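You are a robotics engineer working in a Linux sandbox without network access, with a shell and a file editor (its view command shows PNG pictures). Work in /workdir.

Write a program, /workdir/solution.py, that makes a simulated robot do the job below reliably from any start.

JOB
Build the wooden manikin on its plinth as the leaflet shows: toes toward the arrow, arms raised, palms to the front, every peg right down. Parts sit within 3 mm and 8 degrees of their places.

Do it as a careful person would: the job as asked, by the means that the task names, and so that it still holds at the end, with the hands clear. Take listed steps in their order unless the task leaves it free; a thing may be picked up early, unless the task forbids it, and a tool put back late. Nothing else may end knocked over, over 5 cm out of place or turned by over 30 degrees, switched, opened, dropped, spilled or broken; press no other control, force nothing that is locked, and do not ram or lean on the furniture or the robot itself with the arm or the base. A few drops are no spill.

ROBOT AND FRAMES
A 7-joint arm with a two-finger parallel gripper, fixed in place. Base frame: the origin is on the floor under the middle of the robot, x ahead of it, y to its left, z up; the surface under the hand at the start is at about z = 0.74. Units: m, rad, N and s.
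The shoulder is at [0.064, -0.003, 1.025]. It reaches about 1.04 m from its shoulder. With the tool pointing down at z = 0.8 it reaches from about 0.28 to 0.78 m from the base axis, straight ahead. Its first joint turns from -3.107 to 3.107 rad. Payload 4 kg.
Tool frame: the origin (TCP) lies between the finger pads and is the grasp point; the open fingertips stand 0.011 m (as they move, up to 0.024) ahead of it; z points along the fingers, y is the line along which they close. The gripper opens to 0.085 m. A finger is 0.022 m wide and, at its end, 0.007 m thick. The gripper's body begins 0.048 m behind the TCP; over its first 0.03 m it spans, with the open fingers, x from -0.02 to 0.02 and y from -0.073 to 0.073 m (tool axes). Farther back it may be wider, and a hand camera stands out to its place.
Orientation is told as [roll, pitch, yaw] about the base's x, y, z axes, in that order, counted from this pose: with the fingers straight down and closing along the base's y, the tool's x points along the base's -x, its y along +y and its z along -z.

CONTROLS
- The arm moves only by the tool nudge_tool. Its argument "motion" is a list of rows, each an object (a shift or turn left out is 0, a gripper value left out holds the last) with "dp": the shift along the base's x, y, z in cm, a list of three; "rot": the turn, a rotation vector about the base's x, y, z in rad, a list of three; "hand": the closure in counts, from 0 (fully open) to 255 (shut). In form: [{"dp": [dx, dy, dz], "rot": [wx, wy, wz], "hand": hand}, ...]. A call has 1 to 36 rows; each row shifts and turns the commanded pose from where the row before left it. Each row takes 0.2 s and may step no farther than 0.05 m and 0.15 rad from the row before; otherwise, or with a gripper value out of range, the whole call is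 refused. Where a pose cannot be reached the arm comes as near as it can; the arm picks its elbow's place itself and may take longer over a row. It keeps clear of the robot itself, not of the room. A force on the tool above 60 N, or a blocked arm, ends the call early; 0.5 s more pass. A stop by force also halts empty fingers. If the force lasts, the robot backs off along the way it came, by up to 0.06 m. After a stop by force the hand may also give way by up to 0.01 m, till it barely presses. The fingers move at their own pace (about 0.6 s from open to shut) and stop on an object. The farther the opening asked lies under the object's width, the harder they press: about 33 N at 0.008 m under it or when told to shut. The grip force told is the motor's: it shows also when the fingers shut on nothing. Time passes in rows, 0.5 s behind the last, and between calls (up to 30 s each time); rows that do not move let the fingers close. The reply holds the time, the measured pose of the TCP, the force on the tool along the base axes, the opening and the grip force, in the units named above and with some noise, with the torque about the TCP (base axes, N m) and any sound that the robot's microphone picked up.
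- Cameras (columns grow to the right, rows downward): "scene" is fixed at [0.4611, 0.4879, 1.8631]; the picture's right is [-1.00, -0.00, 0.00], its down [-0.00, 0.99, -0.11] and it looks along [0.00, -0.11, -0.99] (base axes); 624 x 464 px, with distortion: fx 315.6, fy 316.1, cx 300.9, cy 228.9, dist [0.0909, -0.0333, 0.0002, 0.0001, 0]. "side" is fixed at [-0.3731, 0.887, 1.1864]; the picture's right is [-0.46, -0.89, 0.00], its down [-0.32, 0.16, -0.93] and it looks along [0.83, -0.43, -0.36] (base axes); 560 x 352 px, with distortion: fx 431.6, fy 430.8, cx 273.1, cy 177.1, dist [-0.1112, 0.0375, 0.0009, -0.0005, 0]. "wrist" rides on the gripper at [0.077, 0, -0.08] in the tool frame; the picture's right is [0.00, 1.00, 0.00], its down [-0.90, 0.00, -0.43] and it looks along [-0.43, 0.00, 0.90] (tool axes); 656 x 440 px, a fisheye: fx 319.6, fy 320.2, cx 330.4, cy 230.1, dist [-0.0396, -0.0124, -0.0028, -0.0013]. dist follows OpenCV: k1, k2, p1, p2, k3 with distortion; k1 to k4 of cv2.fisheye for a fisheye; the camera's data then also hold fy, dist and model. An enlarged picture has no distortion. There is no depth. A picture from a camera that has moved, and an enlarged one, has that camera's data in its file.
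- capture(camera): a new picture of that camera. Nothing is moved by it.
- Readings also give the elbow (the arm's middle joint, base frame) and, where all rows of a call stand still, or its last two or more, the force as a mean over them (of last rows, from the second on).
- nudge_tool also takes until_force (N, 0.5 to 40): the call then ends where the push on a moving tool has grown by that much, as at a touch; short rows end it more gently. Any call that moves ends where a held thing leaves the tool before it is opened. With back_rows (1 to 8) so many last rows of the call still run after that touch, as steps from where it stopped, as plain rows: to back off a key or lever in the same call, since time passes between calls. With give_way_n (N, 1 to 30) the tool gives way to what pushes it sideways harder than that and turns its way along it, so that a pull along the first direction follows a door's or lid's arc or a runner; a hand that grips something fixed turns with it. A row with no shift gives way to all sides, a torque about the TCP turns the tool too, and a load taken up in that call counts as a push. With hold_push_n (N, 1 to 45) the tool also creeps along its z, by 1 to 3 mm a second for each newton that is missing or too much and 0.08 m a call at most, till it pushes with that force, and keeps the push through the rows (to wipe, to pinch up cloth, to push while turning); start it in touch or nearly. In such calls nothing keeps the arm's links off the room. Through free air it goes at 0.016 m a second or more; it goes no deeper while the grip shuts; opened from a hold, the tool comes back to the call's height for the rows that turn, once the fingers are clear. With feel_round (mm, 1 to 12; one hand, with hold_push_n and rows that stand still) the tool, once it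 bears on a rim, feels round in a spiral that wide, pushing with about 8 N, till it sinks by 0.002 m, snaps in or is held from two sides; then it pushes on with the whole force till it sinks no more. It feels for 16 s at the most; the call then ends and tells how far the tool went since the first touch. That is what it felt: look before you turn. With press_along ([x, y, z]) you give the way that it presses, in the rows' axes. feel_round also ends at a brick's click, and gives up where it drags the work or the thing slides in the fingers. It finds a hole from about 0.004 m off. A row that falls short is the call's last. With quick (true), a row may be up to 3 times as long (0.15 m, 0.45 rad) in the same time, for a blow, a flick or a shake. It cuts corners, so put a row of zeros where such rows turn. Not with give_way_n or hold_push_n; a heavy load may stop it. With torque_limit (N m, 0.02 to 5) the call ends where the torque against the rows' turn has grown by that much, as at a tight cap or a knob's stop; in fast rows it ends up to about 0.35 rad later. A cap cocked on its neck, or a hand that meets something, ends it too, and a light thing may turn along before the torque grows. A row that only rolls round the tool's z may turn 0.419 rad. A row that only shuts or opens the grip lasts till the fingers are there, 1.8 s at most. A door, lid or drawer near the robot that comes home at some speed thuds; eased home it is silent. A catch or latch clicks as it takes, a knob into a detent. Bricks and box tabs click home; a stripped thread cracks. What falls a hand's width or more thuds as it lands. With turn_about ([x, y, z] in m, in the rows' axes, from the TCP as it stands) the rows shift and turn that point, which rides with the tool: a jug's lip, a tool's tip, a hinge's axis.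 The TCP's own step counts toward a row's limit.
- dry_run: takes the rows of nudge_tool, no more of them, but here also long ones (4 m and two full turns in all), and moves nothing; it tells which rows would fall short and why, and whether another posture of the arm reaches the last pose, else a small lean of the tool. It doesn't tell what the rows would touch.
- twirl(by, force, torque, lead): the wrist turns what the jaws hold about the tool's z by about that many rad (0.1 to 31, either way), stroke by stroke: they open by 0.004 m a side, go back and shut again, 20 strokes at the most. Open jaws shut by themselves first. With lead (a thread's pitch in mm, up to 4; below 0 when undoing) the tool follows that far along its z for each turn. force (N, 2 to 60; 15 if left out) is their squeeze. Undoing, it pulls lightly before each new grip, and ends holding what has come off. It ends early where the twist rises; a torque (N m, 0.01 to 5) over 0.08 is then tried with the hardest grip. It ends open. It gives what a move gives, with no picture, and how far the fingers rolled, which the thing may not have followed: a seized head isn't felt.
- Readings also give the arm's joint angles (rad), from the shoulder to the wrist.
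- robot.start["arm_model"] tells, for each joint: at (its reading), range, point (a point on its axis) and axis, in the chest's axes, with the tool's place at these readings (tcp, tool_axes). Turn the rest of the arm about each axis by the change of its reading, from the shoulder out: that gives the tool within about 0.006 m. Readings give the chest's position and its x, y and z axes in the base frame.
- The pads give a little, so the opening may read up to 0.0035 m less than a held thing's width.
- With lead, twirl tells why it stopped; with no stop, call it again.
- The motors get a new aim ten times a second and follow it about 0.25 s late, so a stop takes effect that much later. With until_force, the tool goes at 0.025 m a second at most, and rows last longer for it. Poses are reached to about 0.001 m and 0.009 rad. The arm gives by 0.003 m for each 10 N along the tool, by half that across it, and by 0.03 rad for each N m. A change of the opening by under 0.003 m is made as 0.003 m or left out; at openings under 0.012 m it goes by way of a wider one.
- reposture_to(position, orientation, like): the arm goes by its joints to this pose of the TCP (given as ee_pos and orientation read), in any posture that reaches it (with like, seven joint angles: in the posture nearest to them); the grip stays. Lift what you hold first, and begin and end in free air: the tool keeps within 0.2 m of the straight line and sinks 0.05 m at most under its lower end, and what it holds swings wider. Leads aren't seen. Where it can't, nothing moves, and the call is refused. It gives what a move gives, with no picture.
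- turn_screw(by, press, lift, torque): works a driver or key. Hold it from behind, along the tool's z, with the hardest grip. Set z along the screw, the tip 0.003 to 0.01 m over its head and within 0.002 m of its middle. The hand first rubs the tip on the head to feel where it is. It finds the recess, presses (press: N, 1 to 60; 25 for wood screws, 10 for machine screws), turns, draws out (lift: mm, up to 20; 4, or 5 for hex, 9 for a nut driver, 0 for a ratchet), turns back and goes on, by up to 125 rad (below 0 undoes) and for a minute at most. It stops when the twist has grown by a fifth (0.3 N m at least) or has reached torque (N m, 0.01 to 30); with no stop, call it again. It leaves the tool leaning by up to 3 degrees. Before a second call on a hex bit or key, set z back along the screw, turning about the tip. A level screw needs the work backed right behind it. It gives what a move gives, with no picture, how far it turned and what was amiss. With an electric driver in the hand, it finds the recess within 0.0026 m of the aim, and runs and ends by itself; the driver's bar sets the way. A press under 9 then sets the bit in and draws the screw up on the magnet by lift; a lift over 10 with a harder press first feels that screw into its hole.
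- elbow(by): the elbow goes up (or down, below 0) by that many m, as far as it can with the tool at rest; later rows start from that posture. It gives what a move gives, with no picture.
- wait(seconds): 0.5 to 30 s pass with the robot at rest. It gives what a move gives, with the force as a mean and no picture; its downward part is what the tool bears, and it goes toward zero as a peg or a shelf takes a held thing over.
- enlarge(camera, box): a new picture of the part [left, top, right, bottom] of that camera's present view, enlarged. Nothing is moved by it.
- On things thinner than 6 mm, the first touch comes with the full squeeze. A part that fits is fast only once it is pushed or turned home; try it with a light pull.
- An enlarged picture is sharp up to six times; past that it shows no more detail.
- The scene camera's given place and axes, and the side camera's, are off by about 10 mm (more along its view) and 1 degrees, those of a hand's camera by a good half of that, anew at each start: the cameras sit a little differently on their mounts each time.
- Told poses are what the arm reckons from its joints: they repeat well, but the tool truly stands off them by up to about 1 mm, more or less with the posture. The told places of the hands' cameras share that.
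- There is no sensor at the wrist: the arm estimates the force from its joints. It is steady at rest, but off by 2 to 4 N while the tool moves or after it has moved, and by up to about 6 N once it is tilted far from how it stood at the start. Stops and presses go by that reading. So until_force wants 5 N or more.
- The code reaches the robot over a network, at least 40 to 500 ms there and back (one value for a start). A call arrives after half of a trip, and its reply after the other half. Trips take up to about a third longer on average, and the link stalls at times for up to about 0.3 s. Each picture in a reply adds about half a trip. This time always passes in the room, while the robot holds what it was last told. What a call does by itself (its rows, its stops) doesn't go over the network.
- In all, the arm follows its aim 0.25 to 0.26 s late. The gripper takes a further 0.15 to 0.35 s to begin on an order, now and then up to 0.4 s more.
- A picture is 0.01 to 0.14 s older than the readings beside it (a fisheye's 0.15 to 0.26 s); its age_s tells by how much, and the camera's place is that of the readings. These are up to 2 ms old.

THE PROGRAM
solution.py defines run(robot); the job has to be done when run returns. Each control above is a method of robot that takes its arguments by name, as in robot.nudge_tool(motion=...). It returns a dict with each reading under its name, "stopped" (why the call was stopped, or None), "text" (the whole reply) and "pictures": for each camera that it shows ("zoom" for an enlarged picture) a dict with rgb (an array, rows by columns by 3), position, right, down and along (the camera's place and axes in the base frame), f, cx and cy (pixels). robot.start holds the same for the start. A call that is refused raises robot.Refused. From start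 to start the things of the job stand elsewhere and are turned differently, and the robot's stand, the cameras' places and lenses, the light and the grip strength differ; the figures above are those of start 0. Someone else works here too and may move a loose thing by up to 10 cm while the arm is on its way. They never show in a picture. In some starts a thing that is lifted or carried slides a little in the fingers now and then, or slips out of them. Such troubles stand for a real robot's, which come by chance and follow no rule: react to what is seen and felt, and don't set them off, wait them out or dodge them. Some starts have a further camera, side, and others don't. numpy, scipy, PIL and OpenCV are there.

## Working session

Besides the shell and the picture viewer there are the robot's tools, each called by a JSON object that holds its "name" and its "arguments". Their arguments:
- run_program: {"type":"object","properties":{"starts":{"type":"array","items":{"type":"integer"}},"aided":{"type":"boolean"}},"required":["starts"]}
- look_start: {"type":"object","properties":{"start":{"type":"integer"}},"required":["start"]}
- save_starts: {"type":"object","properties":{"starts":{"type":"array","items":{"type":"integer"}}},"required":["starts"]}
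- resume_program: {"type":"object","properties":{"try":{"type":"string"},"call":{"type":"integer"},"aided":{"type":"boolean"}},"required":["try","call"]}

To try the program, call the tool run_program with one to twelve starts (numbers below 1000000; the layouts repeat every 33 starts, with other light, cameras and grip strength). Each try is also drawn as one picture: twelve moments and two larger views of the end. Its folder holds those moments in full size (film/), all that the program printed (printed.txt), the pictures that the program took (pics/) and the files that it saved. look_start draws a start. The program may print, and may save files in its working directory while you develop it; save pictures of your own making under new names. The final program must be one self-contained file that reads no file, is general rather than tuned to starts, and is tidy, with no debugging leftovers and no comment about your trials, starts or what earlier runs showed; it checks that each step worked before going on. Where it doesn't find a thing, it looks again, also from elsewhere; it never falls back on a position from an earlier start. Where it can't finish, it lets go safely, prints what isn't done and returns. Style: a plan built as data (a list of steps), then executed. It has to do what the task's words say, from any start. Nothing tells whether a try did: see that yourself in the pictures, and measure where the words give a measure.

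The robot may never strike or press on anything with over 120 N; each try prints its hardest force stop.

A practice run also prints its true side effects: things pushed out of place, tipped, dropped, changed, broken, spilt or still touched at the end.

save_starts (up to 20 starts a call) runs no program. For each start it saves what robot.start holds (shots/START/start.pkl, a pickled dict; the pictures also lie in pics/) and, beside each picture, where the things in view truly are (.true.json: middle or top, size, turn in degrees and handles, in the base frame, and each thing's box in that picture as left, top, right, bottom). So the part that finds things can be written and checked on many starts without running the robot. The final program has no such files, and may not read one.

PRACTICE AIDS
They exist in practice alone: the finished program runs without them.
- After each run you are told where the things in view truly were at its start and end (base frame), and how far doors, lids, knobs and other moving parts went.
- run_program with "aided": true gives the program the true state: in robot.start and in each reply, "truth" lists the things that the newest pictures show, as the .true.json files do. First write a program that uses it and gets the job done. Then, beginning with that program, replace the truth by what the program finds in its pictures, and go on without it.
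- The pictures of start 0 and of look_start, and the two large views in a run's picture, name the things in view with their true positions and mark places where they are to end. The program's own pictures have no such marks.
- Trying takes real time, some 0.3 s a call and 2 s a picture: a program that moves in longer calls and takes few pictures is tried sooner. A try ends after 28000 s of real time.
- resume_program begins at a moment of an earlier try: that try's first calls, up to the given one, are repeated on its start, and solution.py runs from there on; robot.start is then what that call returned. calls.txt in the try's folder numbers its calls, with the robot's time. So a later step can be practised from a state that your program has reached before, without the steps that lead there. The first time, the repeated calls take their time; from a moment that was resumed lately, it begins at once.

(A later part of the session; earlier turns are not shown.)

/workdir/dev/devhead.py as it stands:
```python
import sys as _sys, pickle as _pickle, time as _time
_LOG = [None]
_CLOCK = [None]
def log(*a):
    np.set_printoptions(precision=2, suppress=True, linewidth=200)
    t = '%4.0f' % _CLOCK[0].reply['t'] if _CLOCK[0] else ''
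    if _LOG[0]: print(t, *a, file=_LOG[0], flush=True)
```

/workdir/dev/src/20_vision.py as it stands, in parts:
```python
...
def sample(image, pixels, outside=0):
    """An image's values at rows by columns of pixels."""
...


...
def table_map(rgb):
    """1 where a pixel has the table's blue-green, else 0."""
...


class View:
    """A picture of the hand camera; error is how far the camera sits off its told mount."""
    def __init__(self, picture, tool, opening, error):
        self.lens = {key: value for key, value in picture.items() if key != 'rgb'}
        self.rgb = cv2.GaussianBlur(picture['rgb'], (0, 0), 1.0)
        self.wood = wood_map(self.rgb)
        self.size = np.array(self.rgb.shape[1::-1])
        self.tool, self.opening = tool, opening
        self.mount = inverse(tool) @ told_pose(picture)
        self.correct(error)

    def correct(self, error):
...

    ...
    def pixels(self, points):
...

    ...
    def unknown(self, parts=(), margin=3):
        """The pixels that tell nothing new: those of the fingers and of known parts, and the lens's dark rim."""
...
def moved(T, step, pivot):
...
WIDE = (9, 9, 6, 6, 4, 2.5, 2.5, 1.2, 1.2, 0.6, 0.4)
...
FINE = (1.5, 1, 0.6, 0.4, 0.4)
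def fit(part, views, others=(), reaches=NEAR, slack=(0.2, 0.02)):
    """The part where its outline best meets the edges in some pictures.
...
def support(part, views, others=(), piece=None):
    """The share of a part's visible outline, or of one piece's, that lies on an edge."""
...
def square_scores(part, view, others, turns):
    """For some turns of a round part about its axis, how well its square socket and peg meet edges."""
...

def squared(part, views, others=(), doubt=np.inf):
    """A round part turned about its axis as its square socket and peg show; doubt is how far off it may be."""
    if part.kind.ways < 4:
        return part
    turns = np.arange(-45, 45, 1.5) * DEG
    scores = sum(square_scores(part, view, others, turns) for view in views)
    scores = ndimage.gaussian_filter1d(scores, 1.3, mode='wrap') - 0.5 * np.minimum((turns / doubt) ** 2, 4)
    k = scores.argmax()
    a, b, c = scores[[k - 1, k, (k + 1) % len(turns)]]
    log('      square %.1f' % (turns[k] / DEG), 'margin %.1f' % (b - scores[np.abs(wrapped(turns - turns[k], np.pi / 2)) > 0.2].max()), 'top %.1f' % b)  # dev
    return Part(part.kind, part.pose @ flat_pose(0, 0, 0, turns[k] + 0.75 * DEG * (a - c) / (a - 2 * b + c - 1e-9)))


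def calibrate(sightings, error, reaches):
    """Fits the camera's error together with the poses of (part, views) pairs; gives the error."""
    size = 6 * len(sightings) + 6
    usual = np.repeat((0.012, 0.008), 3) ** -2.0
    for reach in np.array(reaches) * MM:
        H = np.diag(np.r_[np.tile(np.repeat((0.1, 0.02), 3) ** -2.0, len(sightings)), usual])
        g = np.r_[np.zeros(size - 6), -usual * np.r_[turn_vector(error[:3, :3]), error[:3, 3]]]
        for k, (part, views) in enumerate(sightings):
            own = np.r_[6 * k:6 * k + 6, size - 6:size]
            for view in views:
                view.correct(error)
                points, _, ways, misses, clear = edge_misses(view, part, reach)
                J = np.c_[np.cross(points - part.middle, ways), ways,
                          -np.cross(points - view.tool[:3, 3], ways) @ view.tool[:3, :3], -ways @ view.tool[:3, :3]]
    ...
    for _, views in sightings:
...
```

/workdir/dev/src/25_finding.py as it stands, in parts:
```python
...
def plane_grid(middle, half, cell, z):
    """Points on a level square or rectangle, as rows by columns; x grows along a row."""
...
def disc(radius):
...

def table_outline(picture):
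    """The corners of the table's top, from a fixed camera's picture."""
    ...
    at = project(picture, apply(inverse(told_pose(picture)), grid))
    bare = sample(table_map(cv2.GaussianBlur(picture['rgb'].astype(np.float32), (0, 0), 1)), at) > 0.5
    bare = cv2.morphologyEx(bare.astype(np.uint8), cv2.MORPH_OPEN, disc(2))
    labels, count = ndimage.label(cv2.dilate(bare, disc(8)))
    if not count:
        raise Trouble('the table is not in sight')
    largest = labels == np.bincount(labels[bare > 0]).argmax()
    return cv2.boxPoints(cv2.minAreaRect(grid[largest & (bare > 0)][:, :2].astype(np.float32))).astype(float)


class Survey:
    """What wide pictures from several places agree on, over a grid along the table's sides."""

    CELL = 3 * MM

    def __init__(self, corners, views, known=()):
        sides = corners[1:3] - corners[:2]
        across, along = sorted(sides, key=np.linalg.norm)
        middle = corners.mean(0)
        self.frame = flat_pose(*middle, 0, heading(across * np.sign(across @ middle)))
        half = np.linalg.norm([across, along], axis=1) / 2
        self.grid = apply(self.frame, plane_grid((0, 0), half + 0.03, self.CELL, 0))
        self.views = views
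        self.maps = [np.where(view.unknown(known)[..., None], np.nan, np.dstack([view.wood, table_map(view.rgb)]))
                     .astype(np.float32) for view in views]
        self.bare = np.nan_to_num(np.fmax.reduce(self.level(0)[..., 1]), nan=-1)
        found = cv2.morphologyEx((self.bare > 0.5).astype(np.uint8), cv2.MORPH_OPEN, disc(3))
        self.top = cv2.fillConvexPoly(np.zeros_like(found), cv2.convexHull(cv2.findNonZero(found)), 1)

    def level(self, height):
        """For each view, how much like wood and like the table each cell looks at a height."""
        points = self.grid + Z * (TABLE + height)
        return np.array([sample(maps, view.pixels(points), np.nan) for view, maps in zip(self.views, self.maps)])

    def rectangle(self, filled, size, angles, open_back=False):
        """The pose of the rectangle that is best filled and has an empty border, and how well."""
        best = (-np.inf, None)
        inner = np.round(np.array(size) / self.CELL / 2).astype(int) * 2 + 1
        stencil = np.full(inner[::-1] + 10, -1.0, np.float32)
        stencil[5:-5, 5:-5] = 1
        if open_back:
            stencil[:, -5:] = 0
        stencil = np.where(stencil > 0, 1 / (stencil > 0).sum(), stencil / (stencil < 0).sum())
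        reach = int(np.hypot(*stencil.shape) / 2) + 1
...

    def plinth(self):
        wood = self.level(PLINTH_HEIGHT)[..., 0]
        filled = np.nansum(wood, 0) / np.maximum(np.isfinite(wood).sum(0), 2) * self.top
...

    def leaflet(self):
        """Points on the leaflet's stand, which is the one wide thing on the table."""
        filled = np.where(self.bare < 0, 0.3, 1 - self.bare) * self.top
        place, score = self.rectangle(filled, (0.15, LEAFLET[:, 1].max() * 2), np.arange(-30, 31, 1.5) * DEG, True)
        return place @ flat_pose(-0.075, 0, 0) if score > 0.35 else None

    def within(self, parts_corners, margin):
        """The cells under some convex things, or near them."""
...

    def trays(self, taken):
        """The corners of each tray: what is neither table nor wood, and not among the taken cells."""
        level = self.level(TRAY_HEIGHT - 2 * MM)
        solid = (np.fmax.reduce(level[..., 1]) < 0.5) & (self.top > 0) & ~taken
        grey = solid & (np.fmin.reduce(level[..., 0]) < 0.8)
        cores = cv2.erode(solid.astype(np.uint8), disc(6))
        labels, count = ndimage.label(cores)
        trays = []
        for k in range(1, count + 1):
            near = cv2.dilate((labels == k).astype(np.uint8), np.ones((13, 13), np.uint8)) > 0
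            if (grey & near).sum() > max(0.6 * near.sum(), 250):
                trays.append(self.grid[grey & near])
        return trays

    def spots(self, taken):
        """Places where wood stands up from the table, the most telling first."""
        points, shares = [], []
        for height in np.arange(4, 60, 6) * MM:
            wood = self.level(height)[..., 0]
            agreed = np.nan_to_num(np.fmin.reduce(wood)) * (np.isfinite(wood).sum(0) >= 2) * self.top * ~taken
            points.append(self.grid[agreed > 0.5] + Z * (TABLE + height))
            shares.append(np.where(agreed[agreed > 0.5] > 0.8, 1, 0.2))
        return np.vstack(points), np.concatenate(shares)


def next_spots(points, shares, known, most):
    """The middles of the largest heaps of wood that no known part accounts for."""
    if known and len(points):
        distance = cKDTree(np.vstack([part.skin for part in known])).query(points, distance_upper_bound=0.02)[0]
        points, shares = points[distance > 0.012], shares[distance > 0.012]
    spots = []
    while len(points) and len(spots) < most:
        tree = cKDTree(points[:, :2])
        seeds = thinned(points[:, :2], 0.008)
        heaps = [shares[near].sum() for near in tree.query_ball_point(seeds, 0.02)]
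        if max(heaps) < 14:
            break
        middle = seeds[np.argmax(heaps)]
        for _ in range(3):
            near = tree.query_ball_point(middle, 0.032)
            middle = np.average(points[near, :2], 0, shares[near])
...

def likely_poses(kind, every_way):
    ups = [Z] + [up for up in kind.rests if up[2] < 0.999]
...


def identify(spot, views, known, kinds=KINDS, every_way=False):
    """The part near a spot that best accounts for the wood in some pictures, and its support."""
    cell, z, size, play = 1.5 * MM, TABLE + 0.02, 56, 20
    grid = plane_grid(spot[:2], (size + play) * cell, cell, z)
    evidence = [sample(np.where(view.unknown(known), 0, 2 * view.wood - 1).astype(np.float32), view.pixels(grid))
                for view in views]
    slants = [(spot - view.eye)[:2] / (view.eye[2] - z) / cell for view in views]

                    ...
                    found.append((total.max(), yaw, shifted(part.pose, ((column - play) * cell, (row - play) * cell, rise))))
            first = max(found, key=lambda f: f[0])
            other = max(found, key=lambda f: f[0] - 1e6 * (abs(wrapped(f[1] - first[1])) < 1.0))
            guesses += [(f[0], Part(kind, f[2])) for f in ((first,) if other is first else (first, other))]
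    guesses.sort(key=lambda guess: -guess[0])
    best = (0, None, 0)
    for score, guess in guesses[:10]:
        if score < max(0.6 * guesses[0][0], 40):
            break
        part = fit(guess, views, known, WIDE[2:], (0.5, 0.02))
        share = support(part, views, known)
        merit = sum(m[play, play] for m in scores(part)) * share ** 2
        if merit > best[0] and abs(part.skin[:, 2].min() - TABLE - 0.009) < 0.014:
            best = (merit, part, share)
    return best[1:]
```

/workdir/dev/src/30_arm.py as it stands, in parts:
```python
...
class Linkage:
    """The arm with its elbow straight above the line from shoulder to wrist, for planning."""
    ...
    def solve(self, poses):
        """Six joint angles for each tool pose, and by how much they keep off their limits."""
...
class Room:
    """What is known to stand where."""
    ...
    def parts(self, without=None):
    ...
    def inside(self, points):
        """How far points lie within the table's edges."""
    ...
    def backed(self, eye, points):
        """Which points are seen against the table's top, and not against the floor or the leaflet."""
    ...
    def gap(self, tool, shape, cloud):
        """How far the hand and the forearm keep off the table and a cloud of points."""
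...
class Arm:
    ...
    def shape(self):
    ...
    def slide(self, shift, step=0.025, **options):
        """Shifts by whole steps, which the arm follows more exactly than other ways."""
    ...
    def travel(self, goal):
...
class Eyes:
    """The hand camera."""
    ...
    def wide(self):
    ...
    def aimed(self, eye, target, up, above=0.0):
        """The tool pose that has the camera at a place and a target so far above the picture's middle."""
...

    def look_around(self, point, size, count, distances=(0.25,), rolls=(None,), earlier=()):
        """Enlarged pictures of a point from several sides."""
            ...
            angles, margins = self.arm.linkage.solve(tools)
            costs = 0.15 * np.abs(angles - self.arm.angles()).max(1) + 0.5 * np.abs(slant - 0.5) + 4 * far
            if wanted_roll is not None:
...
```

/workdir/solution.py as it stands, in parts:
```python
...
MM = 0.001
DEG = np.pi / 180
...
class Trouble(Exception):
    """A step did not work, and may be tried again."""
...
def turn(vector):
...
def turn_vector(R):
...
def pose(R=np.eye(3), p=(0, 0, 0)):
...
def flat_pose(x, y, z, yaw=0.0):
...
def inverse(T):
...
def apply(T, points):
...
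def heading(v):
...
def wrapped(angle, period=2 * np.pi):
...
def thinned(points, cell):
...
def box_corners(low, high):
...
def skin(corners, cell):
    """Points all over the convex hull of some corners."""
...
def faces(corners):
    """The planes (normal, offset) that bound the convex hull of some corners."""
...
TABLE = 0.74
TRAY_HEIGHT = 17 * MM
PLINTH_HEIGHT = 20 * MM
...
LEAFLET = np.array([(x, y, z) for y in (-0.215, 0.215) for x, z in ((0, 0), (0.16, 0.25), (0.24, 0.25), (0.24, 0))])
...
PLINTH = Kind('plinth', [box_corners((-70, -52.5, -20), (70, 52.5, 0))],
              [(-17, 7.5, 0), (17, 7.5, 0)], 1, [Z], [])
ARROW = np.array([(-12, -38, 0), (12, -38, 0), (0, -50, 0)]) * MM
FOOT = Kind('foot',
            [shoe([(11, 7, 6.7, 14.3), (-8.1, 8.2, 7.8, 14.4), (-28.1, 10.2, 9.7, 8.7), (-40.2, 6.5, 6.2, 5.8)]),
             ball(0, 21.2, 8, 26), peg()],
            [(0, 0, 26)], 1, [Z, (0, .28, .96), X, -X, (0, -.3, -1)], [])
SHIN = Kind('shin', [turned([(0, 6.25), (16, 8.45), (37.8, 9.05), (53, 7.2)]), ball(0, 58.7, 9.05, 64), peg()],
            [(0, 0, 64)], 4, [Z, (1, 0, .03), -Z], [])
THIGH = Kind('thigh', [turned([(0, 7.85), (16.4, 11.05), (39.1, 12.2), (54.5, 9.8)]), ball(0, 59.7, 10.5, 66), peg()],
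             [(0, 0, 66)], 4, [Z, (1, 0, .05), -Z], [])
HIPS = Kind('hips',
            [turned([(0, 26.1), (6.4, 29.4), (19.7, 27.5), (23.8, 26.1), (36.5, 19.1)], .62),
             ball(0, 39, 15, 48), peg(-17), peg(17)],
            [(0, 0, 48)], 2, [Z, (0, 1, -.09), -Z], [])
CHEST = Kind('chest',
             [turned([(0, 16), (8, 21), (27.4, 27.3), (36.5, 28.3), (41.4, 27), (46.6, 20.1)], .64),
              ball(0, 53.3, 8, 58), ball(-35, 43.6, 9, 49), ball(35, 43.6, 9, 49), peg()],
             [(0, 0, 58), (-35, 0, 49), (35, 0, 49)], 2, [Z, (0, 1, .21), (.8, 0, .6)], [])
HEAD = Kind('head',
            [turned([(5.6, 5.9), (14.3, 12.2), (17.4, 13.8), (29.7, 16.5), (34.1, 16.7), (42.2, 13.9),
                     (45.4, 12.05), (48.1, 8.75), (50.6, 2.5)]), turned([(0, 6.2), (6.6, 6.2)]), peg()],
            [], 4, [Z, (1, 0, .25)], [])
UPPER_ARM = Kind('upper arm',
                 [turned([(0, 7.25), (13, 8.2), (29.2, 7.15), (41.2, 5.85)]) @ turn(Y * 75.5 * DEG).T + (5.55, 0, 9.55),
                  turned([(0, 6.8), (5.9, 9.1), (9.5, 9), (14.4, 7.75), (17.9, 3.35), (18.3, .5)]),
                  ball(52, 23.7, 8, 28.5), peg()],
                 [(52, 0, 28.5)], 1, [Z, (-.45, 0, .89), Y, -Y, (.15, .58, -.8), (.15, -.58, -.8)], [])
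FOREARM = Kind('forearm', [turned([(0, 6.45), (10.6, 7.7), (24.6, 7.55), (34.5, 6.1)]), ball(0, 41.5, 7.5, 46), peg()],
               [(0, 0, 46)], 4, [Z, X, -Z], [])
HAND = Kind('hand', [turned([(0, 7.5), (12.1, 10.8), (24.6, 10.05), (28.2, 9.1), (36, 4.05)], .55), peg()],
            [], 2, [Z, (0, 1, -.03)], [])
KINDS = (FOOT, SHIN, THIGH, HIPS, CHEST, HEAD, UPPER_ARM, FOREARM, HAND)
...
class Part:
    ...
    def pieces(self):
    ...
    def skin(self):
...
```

```bash
cd /workdir/dev/src; python3 - <<'EOF'
s=open('20_vision.py').read()
a=s.index("def squared("); b=s.index("def calibrate(")
s=s[:a]+'''def squared(part, views, others=(), doubt=np.inf):
    """A round part turned about its axis as its square socket and peg show, and how clearly they do.

    doubt is how far off its present turn may be.
    """
    if part.kind.ways < 4:
        return part, np.inf
    turns = np.arange(-45, 45, 1.5) * DEG
    scores = sum(square_scores(part, view, others, turns) for view in views)
    scores = ndimage.gaussian_filter1d(scores, 1.3, mode='wrap') - 0.5 * np.minimum((turns / doubt) ** 2, 4)
    k = scores.argmax()
    a, b, c = scores[[k - 1, k, (k + 1) % len(turns)]]
    best = turns[k] + 0.75 * DEG * (a - c) / (a - 2 * b + c - 1e-9)
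    lead = b - scores[np.abs(wrapped(turns - best, np.pi / 2)) > 0.2].max()
    return Part(part.kind, part.pose @ flat_pose(0, 0, 0, best)), lead


'''+s[b:]
open('20_vision.py','w').write(s)

s=open('30_arm.py').read()
s=s.replace("def look_around(self, point, size, count, distances=(0.25,), rolls=(None,), earlier=()):","def look_around(self, point, size, count, earlier=(), best_slant=0.5, distances=(0.24,), rolls=(None,)):")
s=s.replace("0.5 * np.abs(slant - 0.5)","np.abs(slant - best_slant)")
open('30_arm.py','w').write(s)
EOF
git init -q /workdir/dev 2>/dev/null; mv 25_finding.py 35_finding.py; python3 - <<'EOF'
s=open('35_finding.py').read()
s=s.replace("cv2.GaussianBlur(picture['rgb'].astype(np.float32), (0, 0), 1)","cv2.GaussianBlur(picture['rgb'], (0, 0), 1)")
a=s.index("class Survey:"); b=s.index("    def rectangle(")
s=s[:a]+'''class Survey:
    """What wide pictures from several places agree on, over a grid along the table's sides."""

    CELL = 3 * MM

    def __init__(self, room, corners, views):
        across, along = sorted(corners[1:3] - corners[:2], key=np.linalg.norm)
        middle = corners.mean(0)
        self.frame = flat_pose(*middle, 0, heading(across * np.sign(across @ middle)))
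        self.grid = apply(self.frame, plane_grid((0, 0), np.linalg.norm([across, along], axis=1) / 2 + 0.04, self.CELL, 0))
        self.room, self.views = room, views
        self.maps = [np.where(view.unknown(room.parts())[..., None], np.nan, np.dstack([view.wood, table_map(view.rgb)]))
                     .astype(np.float32) for view in views]
        self.bare = np.nan_to_num(np.fmax.reduce(self.level(0, False)[..., 1]), nan=-1)
        self.top = room.inside(self.grid) > 0

    def level(self, height, backed=True):
        """For each view, how much like wood and like the table each cell looks at a height."""
        points, levels = self.grid + Z * (TABLE + height), []
        for view, maps in zip(self.views, self.maps):
            level = sample(maps, view.pixels(points), np.nan)
            told = np.linalg.norm(points - view.eye, axis=-1) < 0.75
            if backed:
                told[told] = self.room.backed(view.eye, points[told])
            levels.append(np.where(told[..., None], level, np.nan))
        return np.array(levels)

    def table(self):
        """The corners of the table's top."""
        found = cv2.morphologyEx((self.bare > 0.5).astype(np.uint8), cv2.MORPH_OPEN, disc(4))
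        return outer_rectangle(self.grid[found > 0])

'''+s[b:]
s=s.replace('''def table_outline(picture):''','''def outer_rectangle(points):
    """The corners of the least rectangle around some points, seen from above."""
    if len(points) < 4:
        raise Trouble('the table is not in sight')
    return cv2.boxPoints(cv2.minAreaRect(points[:, :2].astype(np.float32))).astype(float)


def table_outline(picture):''')
s=s.replace('''    labels, count = ndimage.label(cv2.dilate(bare, disc(8)))
    if not count:
        raise Trouble('the table is not in sight')
    largest = labels == np.bincount(labels[bare > 0]).argmax()
    return cv2.boxPoints(cv2.minAreaRect(grid[largest & (bare > 0)][:, :2].astype(np.float32))).astype(float)
''','''    labels = ndimage.label(cv2.dilate(bare, disc(8)))[0] * bare
    return outer_rectangle(grid[labels == 1 + np.bincount(labels.ravel(), minlength=2)[1:].argmax()])
''')
s=s.replace("wood = self.level(PLINTH_HEIGHT)[..., 0]","wood = self.level(PLINTH_HEIGHT, False)[..., 0]")
s=s.replace('''"""Points on the leaflet's stand, which is the one wide thing on the table."""''','''"""The corners of the leaflet's stand, which is the one wide thing on the table."""''')
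s=s.replace("return place @ flat_pose(-0.075, 0, 0) if score > 0.35 else None","return apply(place @ flat_pose(-0.075, 0, 0), LEAFLET) if score > 0.35 else None")
a=s.index("    def trays("); b=s.index("def likely_poses(")
s=s[:a]+'''    def trays(self, taken):
        """Points all over each tray: what is neither table nor wood, and not among the taken cells."""
        level = self.level(TRAY_HEIGHT - 2 * MM)
        solid = (np.fmax.reduce(level[..., 1]) < 0.5) & self.top & ~taken
        grey = solid & (np.fmin.reduce(level[..., 0]) < 0.8)
        labels, count = ndimage.label(cv2.erode(solid.astype(np.uint8), disc(6)))
        trays = []
        for k in range(1, count + 1):
            near = cv2.dilate((labels == k).astype(np.uint8), disc(9)) > 0
            if (grey & near).sum() > max(0.4 * near.sum(), 250):
                cells = cv2.dilate((grey & near).astype(np.uint8), disc(1)) > 0
                trays.append(np.vstack([self.grid[cells] + Z * (self.room.table + TRAY_HEIGHT),
                                        self.grid[cells & ~(grey & near)] + Z * (self.room.table + TRAY_HEIGHT / 2)]))
        return trays

    def wood(self):
        """Points where wood seems to stand on the table, and how sure each is."""
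        points, shares = [], []
        for height in np.arange(4, 60, 6) * MM:
            wood = np.minimum(1.4 * self.level(height)[..., 0], 1)
            count = np.isfinite(wood).sum(0)
            agreed = np.nansum(wood, 0) / np.maximum(count + 0.4, 2.4) * self.top
            points.append(self.grid[agreed > 0.5] + Z * (TABLE + height))
            shares.append(agreed[agreed > 0.5] ** 4)
        return np.vstack(points), np.concatenate(shares)


def heaps(points, shares, known, tried):
    """The middles and weights of the heaps of wood that neither a known part nor a tried place accounts for."""
    taken = [part.skin for part in known] + [skin(box_corners(spot - 0.014, spot + 0.014), 0.005) for spot in tried]
    free = cKDTree(np.vstack(taken)[:, :2]).query(points[:, :2], distance_upper_bound=0.02)[0] > 0.007
    points, shares, found = points[free], shares[free], []
    while len(points) and len(found) < 20:
        tree = cKDTree(points[:, :2])
        seeds = thinned(points[:, :2], 0.008)
        weight = [shares[near].sum() for near in tree.query_ball_point(seeds, 0.018)]
        if max(weight) < 3:
            break
        middle = seeds[np.argmax(weight)]
        for _ in range(3):
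            near = tree.query_ball_point(middle, 0.025)
            middle = np.average(points[near, :2], 0, shares[near])
        found.append((np.r_[middle, TABLE + 0.024], max(weight)))
        far = np.linalg.norm(points[:, :2] - middle, axis=1) > 0.03
        points, shares = points[far], shares[far]
    return found


'''+s[b:]
s=s.replace("def identify(spot, views, known, kinds=KINDS, every_way=False):","def identify(spot, views, room, kinds, every_way):")
s=s.replace('''    grid = plane_grid(spot[:2], (size + play) * cell, cell, z)
    evidence = [sample(np.where(view.unknown(known), 0, 2 * view.wood - 1).astype(np.float32), view.pixels(grid))
                for view in views]
''','''    grid, known = plane_grid(spot[:2], (size + play) * cell, cell, z), room.parts()
    evidence = [sample(np.where(view.unknown(known), 0, 2 * view.wood - 1).astype(np.float32), view.pixels(grid))
                for view in views]
    evidence = [np.where(room.backed(view.eye, grid), wood, np.minimum(wood, 0)) for view, wood in zip(views, evidence)]
''')
a=s.index("            first = max(found")
s=s[:a]+'''            first = max(found, key=lambda f: f[0])
            other = max(found, key=lambda f: f[0] - 1e6 * (abs(wrapped(f[1] - first[1])) < 1.0))
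            lowest = max(found[::3], key=lambda f: f[0])
            guesses += [(f[0], Part(kind, f[2])) for f in {id(f): f for f in (first, other, lowest)}.values()]
    guesses.sort(key=lambda guess: -guess[0])
    best = (0, None, 0)
    for score, guess in guesses[:16]:
        if score < max(0.6 * guesses[0][0], 40):
            break
        part = fit(guess, views, known, WIDE[2:], (0.5, 0.02))
        share = support(part, views, known)
        merit = sum(m[play, play] for m in scores(part)) * share ** 2
        if merit > best[0] and abs(part.skin[:, 2].min() - TABLE - 0.012) < 0.018:
            best = (merit, part, share)
    return best[1:]


def arrow_forward(plinth, views):
    """The plinth turned so that its arrow lies where the pictures show something white."""
    patch = ARROW.mean(0) + (ARROW - ARROW.mean(0)) * 0.4

    def whiteness(T):
        spot, beside = (apply(T, patch + X * x) for x in (0, 0.03))
        return np.median([np.log((sample(view.rgb, view.pixels(spot)[None])[..., 2].mean() + 10)
                                 / (sample(view.rgb, view.pixels(beside)[None])[..., 2].mean() + 10)) for view in views])

    log('arrow', whiteness(plinth.pose), whiteness(plinth.pose @ flat_pose(0, 0, 0, np.pi)))  # dev
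    return Part(PLINTH, max(plinth.pose, plinth.pose @ flat_pose(0, 0, 0, np.pi), key=whiteness))


class Finder:
    """Fills the room's picture of what stands where, and mends it when things have moved."""

    SURE = 0.6

    def __init__(self, robot, eyes, wanted):
        self.eyes, self.arm, self.room, self.wanted = eyes, eyes.arm, eyes.room, wanted
        self.corners = table_outline(robot.start['pictures']['scene'])
        self.sightings = []
        self.surveys = 0

    def missing(self):
        """The kinds of the parts whose places are not known."""
        found = [part.kind for part in (*self.room.parts(), self.arm.held) if part]
        return [kind for kind in KINDS if found.count(kind) < self.wanted.count(kind)]

    def wide_views(self):
        """Pictures from two arcs over the table, each time from somewhat other places."""
        across = min(self.corners[1:3] - self.corners[:2], key=np.linalg.norm)
        ahead = heading(across * np.sign(across @ self.corners.mean(0)))
        aside = (0, 13, -13)[self.surveys % 3]
        stations = [(0.56, a + aside, 0.1) for a in (-54, -27, 0, 27, 54)] + [(0.38, a + aside, -0.15) for a in (45, 15, -15, -45)]
        side = np.sign(wrapped(heading(self.arm.tool[:3, 3]) - ahead)) or 1
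        self.surveys += 1
        views, cloud = [], self.room.cloud()
        for radius, angle, lean in stations:
            out = turn(Z * (ahead - side * angle * DEG)) @ X
            for height in (1.17, 1.23, 1.29):
                eye = out * radius + Z * height
                tool = self.eyes.aimed(eye, eye - Z + out * lean, out)
                if self.arm.linkage.solve(tool)[1][0] > 0 and self.room.gap(tool, self.arm.shape(), cloud) > 0.02:
                    self.arm.travel(tool)
                    views.append(self.eyes.wide())
                    break
        return views

    def find_plinth(self, survey):
        """Finds the plinth, and on it how the camera sits."""
        self.room.plinth, plinth = None, survey.plinth()
        views = self.eyes.look_around(plinth.middle, 0.23, 7, distances=(0.36, 0.2), rolls=(0, 1.5, 1.5, 0, -1.5, -1.5, 0))
        self.eyes.error = calibrate([(plinth, views)], self.eyes.error, (20, 20, 14, 14, 9, 9, 6, 6, 4, 2.5, 1.5, 1, 1, 0.6, 0.6))
        keep('plinth', (plinth.pose, views))  # dev
        log('plinth', plinth.pose[:3, 3] * 1e3, 'support %.2f' % support(plinth, views), turn_vector(self.eyes.error[:3, :3]) * 1e3, self.eyes.error[:3, 3] * 1e3)  # dev
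        if support(plinth, views) < 0.35:
            raise Trouble('the plinth is not where it seemed to be')
        self.room.plinth = arrow_forward(plinth, views)
        self.room.table = plinth.pose[2, 3] - PLINTH_HEIGHT
        self.sightings = [(self.room.plinth, views)]

    def map_table(self, views):
        """Finds the table's edges and the leaflet."""
        for view in views:
            view.correct(self.eyes.error)
        self.room.edges = faces(Survey(self.room, self.corners, views).table())
        survey = Survey(self.room, self.corners, views)
        self.room.leaflet = survey.leaflet()
        self.room.unknown_height = 0.09
        return survey

    def examine(self, spot):
        """Looks closely at a place, and notes the missing part that is there, if one is."""
        views = self.eyes.look_around(spot, 0.14, 3)
        for again in (False, True):
            part, share = identify(spot, views, self.room, self.missing(), False)
            if part and share < 0.72:
                part, share = max((part, share), identify(part.middle, views, self.room, self.missing(), True), key=lambda f: f[1])
            log('   spot', spot[:2] * 1e3, part and (part.kind.name, part.middle * 1e3, round(share, 2)))  # dev
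            if not part or share < 0.3 or (share > self.SURE and np.linalg.norm((part.middle - spot)[:2]) < 0.03) or again:
                break
            spot = part.middle
            views += self.eyes.look_around(spot, 0.14, 2, views)
        if not part or share < (self.SURE if len(views) <= 3 else 0.5):
            keep('miss', (spot, views))  # dev
            return None
        others = self.room.parts()
        for _ in range(3):
            part, lead = squared(fit(part, views, others, FINE), views, others)
            if lead > 3.5:
                break
            views += self.eyes.look_around(part.pose[:3, 3], 0.09, 2, views, 0.95, (0.2,))
        log('        lead %.1f' % lead, 'tilt %.0f' % (np.arccos(part.pose[2, 2]) / DEG))  # dev
        self.room.loose.append(part)
        self.sightings.append((part, views))
        return part

    def search(self, survey):
        """Looks at the heaps of wood that a survey shows, until no part is missing."""
        points, shares = survey.wood()
        keep('wood', (points, shares))  # dev
        tried = []
        while self.missing() and len(tried) < 25:
            found = heaps(points, shares, self.room.parts(), tried)
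            if not found:
                break
            spot = min(found, key=lambda f: np.linalg.norm(f[0] - self.arm.tool[:3, 3]) + 6 / f[1])[0]
            log('  heaps', [int(f[1]) for f in found])  # dev
            part = self.examine(spot)
            if not part or np.linalg.norm(part.skin[:, :2] - spot[:2], axis=1).min() > 0.007:
                tried += [spot] * (not part or any(np.allclose(spot, s.middle, atol=0.03) for s in self.room.loose[:-1]))

    def explore(self):
        """Finds the table, the plinth, the trays and all parts."""
        for _ in range(3):
            try:
                views = self.wide_views()
                keep('wide', (self.corners, views))  # dev
                if not self.room.plinth:
                    self.find_plinth(self.map_table(views))
                survey = self.map_table(views)
                standing = [self.room.plinth.pieces[0]] + [self.room.leaflet] * (self.room.leaflet is not None)
                self.room.trays = self.room.trays or survey.trays(survey.within(standing, 4 * MM))
                self.search(survey)
            except Trouble as trouble:
                log('explore trouble', trouble)  # dev
                continue
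            if not self.missing():
                break
        if not self.room.plinth:
            raise Trouble('the plinth was not found')
        self.eyes.error = calibrate(self.sightings, self.eyes.error, (2, 1.5, 1, 1, 0.6, 0.6, 0.5))
        self.room.unknown_height = 0.0
'''
open('35_finding.py','w').write(s)
EOF
cd ..; cat >> devhead.py <<'EOF'
_KEPT = []
def _pack(x):
    if isinstance(x, View):
        return ('View', dict(x.lens), cv2.imencode('.jpg', x.raw, [1, 97])[1], x.tool, x.opening, inverse(x.tool) @ x.pose @ inverse(x.mount))
    if isinstance(x, Part): return ('Part', x.kind.name, x.pose)
    if isinstance(x, dict): return {k: _pack(v) for k, v in x.items()}
    if isinstance(x, (list, tuple)): return [_pack(y) for y in x]
    return x
def unpack(x):
    if isinstance(x, tuple) and x[0] == 'View': return View(dict(x[1], rgb=cv2.imdecode(x[2], 1)), *x[3:])
    if isinstance(x, tuple): return Part(next(k for k in (PLINTH, *KINDS) if k.name == x[1]), x[2])
    if isinstance(x, dict): return {k: unpack(v) for k, v in x.items()}
    if isinstance(x, list): return [unpack(y) for y in x]
    return x
def keep(name, x):
    if _LOG[0] is None or _LOG[0] is _sys.stdout: return
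    _KEPT.append(name)
    _pickle.dump(_pack(x), open('k%03d_%s.pkl' % (len(_KEPT), name), 'wb'))
EOF
sed -i "s/^        self.wood = wood_map(self.rgb)/        self.raw = picture['rgb']  # dev\n&/" src/20_vision.py
cat > exp4.py <<'EOF'

def run(robot):
    _LOG[0]=open('log.txt','w')
    room=Room(Linkage(robot.start)); arm=Arm(robot,room); eyes=Eyes(robot,arm); _CLOCK[0]=arm
    F=Finder(robot,eyes,[FOOT,SHIN,THIGH,UPPER_ARM,FOREARM,HAND]*2+[HIPS,CHEST,HEAD])
    arm.slide(Z*max(0,1.07-arm.tool[2,3]))
    try: F.explore()
    finally:
        keep('room',dict(table=room.table,edges=room.edges,leaflet=room.leaflet,trays=room.trays,plinth=room.plinth,loose=room.loose,error=eyes.error,start={k:v for k,v in robot.start.items() if k!='pictures'}))
        keep('sight',F.sightings)
    log('missing',[k.name for k in F.missing()],'surveys',F.surveys,turn_vector(eyes.error[:3,:3])*1e3,eyes.error[:3,3]*1e3,'cpu',_time.process_time())
EOF
cd /workdir; cat dev/src/*.py dev/devhead.py dev/exp4.py > solution.py; python3 -c "
import time;t=time.time()
import solution; print(time.time()-t)"
```

```text
1.293882131576538
```

{"name": "run_program", "arguments": {"starts": [0,1], "aided": true}}

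```text
start 0: the program crashed; ended at 55 s after 35 calls; force stops 0; side effects: none; picture: runs/013_start0/film.png
truly, at the start (base frame, m): weighted plinth middle [0.457, 0.452, 0.75], turned -40.0 degrees; manikin hips middle [0.242, 0.835, 0.772], turned 136.0 degrees; manikin chest middle [0.619, 0.538, 0.775], turned 175.0 degrees; manikin head middle [0.419, 0.315, 0.771], turned -123.0 degrees; manikin foot middle [0.228, 0.432, 0.754], turned -166.0 degrees; manikin shin middle [0.235, 0.683, 0.784], turned -49.0 degrees; manikin thigh middle [0.204, 0.642, 0.752], turned 27.0 degrees; manikin upper arm middle [0.572, 0.305, 0.766], turned 135.0 degrees; manikin forearm middle [0.585, 0.429, 0.769], turned 122.0 degrees; manikin hand middle [0.556, 0.104, 0.764], turned -5.0 degrees; manikin foot middle [0.386, 0.534, 0.754], turned 27.0 degrees; manikin shin middle [0.274, 0.637, 0.784], turned -49.0 degrees; manikin thigh middle [0.322, 0.415, 0.752], turned 36.0 degrees; manikin upper arm middle [0.779, 0.181, 0.747], turned 103.0 degrees; manikin forearm middle [0.596, 0.208, 0.769], turned 89.0 degrees; manikin hand middle [0.368, 0.267, 0.764], turned 165.0 degrees
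truly, at the end (base frame, m): weighted plinth middle [0.457, 0.452, 0.75], turned -40.0 degrees; manikin hips middle [0.242, 0.835, 0.772], turned 136.0 degrees; manikin chest middle [0.619, 0.538, 0.775], turned 175.0 degrees; manikin head middle [0.419, 0.315, 0.771], turned -123.0 degrees; manikin foot middle [0.228, 0.432, 0.754], turned -166.0 degrees; manikin shin middle [0.235, 0.683, 0.784], turned -49.0 degrees; manikin thigh middle [0.204, 0.642, 0.752], turned 27.0 degrees; manikin upper arm middle [0.572, 0.305, 0.766], turned 135.0 degrees; manikin forearm middle [0.585, 0.429, 0.769], turned 122.0 degrees; manikin hand middle [0.556, 0.104, 0.764], turned -5.0 degrees; manikin foot middle [0.386, 0.534, 0.754], turned 27.0 degrees; manikin shin middle [0.274, 0.637, 0.784], turned -49.0 degrees; manikin thigh middle [0.322, 0.415, 0.752], turned 36.0 degrees; manikin upper arm middle [0.779, 0.181, 0.747], turned 103.0 degrees; manikin forearm middle [0.596, 0.208, 0.769], turned 89.0 degrees; manikin hand middle [0.368, 0.267, 0.764], turned 165.0 degrees
Traceback (most recent call last):
  File "solution.py", line 1271, in run
    try: F.explore()
         ~~~~~~~~~^^
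  File "solution.py", line 1226, in explore
    self.find_plinth(self.map_table(views))
                     ~~~~~~~~~~~~~~^^^^^^^
  File "solution.py", line 1172, in map_table
    self.room.edges = faces(Survey(self.room, self.corners, views).table())
                      ~~~~~^^^^^^^^^^^^^^^^^^^^^^^^^^^^^^^^^^^^^^^^^^^^^^^^
  File "solution.py", line 106, in faces
    return planes[np.unique(np.round(planes * (300, 300, 300, 20000)), axis=0, return_index=True)[1]]
                                     ~~~~~~~^~~~~~~~~~~~~~~~~~~~~~~~
ValueError: operands could not be broadcast together with shapes (4,3) (4,)

start 1: the program crashed; ended at 54 s after 37 calls; force stops 0; side effects: none; picture: runs/013_start1/film.png
truly, at the start (base frame, m): weighted plinth middle [0.396, 0.336, 0.75], turned -37.0 degrees; manikin hips middle [0.322, 0.448, 0.77], turned -110.0 degrees; manikin chest middle [0.646, 0.326, 0.766], turned -127.0 degrees; manikin head middle [0.338, 0.215, 0.771], turned -127.0 degrees; manikin foot middle [0.211, 0.753, 0.754], turned 35.0 degrees; manikin shin middle [0.076, 0.529, 0.784], turned -53.0 degrees; manikin thigh middle [0.046, 0.646, 0.752], turned 159.0 degrees; manikin upper arm middle [0.519, 0.2, 0.766], turned 141.0 degrees; manikin forearm middle [0.241, 0.332, 0.769], turned -123.0 degrees; manikin hand middle [0.36, 0.133, 0.764], turned 92.0 degrees; manikin foot middle [0.059, 0.712, 0.754], turned -83.0 degrees; manikin shin middle [0.113, 0.481, 0.784], turned -53.0 degrees; manikin thigh middle [0.471, 0.449, 0.752], turned 21.0 degrees; manikin upper arm middle [0.628, 0.11, 0.766], turned -39.0 degrees; manikin forearm middle [0.708, 0.406, 0.769], turned 3.0 degrees; manikin hand middle [0.548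, 0.391, 0.764], turned 96.0 degrees
truly, at the end (base frame, m): weighted plinth middle [0.396, 0.336, 0.75], turned -37.0 degrees; manikin hips middle [0.322, 0.448, 0.77], turned -110.0 degrees; manikin chest middle [0.646, 0.326, 0.766], turned -127.0 degrees; manikin head middle [0.338, 0.215, 0.771], turned -127.0 degrees; manikin foot middle [0.211, 0.753, 0.754], turned 35.0 degrees; manikin shin middle [0.076, 0.529, 0.784], turned -53.0 degrees; manikin thigh middle [0.046, 0.646, 0.752], turned 159.0 degrees; manikin upper arm middle [0.519, 0.2, 0.766], turned 141.0 degrees; manikin forearm middle [0.241, 0.332, 0.769], turned -123.0 degrees; manikin hand middle [0.36, 0.133, 0.764], turned 92.0 degrees; manikin foot middle [0.059, 0.712, 0.754], turned -83.0 degrees; manikin shin middle [0.113, 0.481, 0.784], turned -53.0 degrees; manikin thigh middle [0.471, 0.449, 0.752], turned 21.0 degrees; manikin upper arm middle [0.628, 0.11, 0.766], turned -39.0 degrees; manikin forearm middle [0.708, 0.406, 0.769], turned 3.0 degrees; manikin hand middle [0.548, 0.391, 0.764], turned 96.0 degrees
Traceback (most recent call last):
  File "solution.py", line 1271, in run
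    try: F.explore()
         ~~~~~~~~~^^
  File "solution.py", line 1226, in explore
    self.find_plinth(self.map_table(views))
                     ~~~~~~~~~~~~~~^^^^^^^
  File "solution.py", line 1172, in map_table
    self.room.edges = faces(Survey(self.room, self.corners, views).table())
                      ~~~~~^^^^^^^^^^^^^^^^^^^^^^^^^^^^^^^^^^^^^^^^^^^^^^^^
  File "solution.py", line 106, in faces
    return planes[np.unique(np.round(planes * (300, 300, 300, 20000)), axis=0, return_index=True)[1]]
                                     ~~~~~~~^~~~~~~~~~~~~~~~~~~~~~~~
ValueError: operands could not be broadcast together with shapes (4,3) (4,)
```

```bash
cd /workdir; cat runs/013*0/log.txt | cut -c1-150; tail -3 runs/013*1/log.txt
```

```text
(no output)
```

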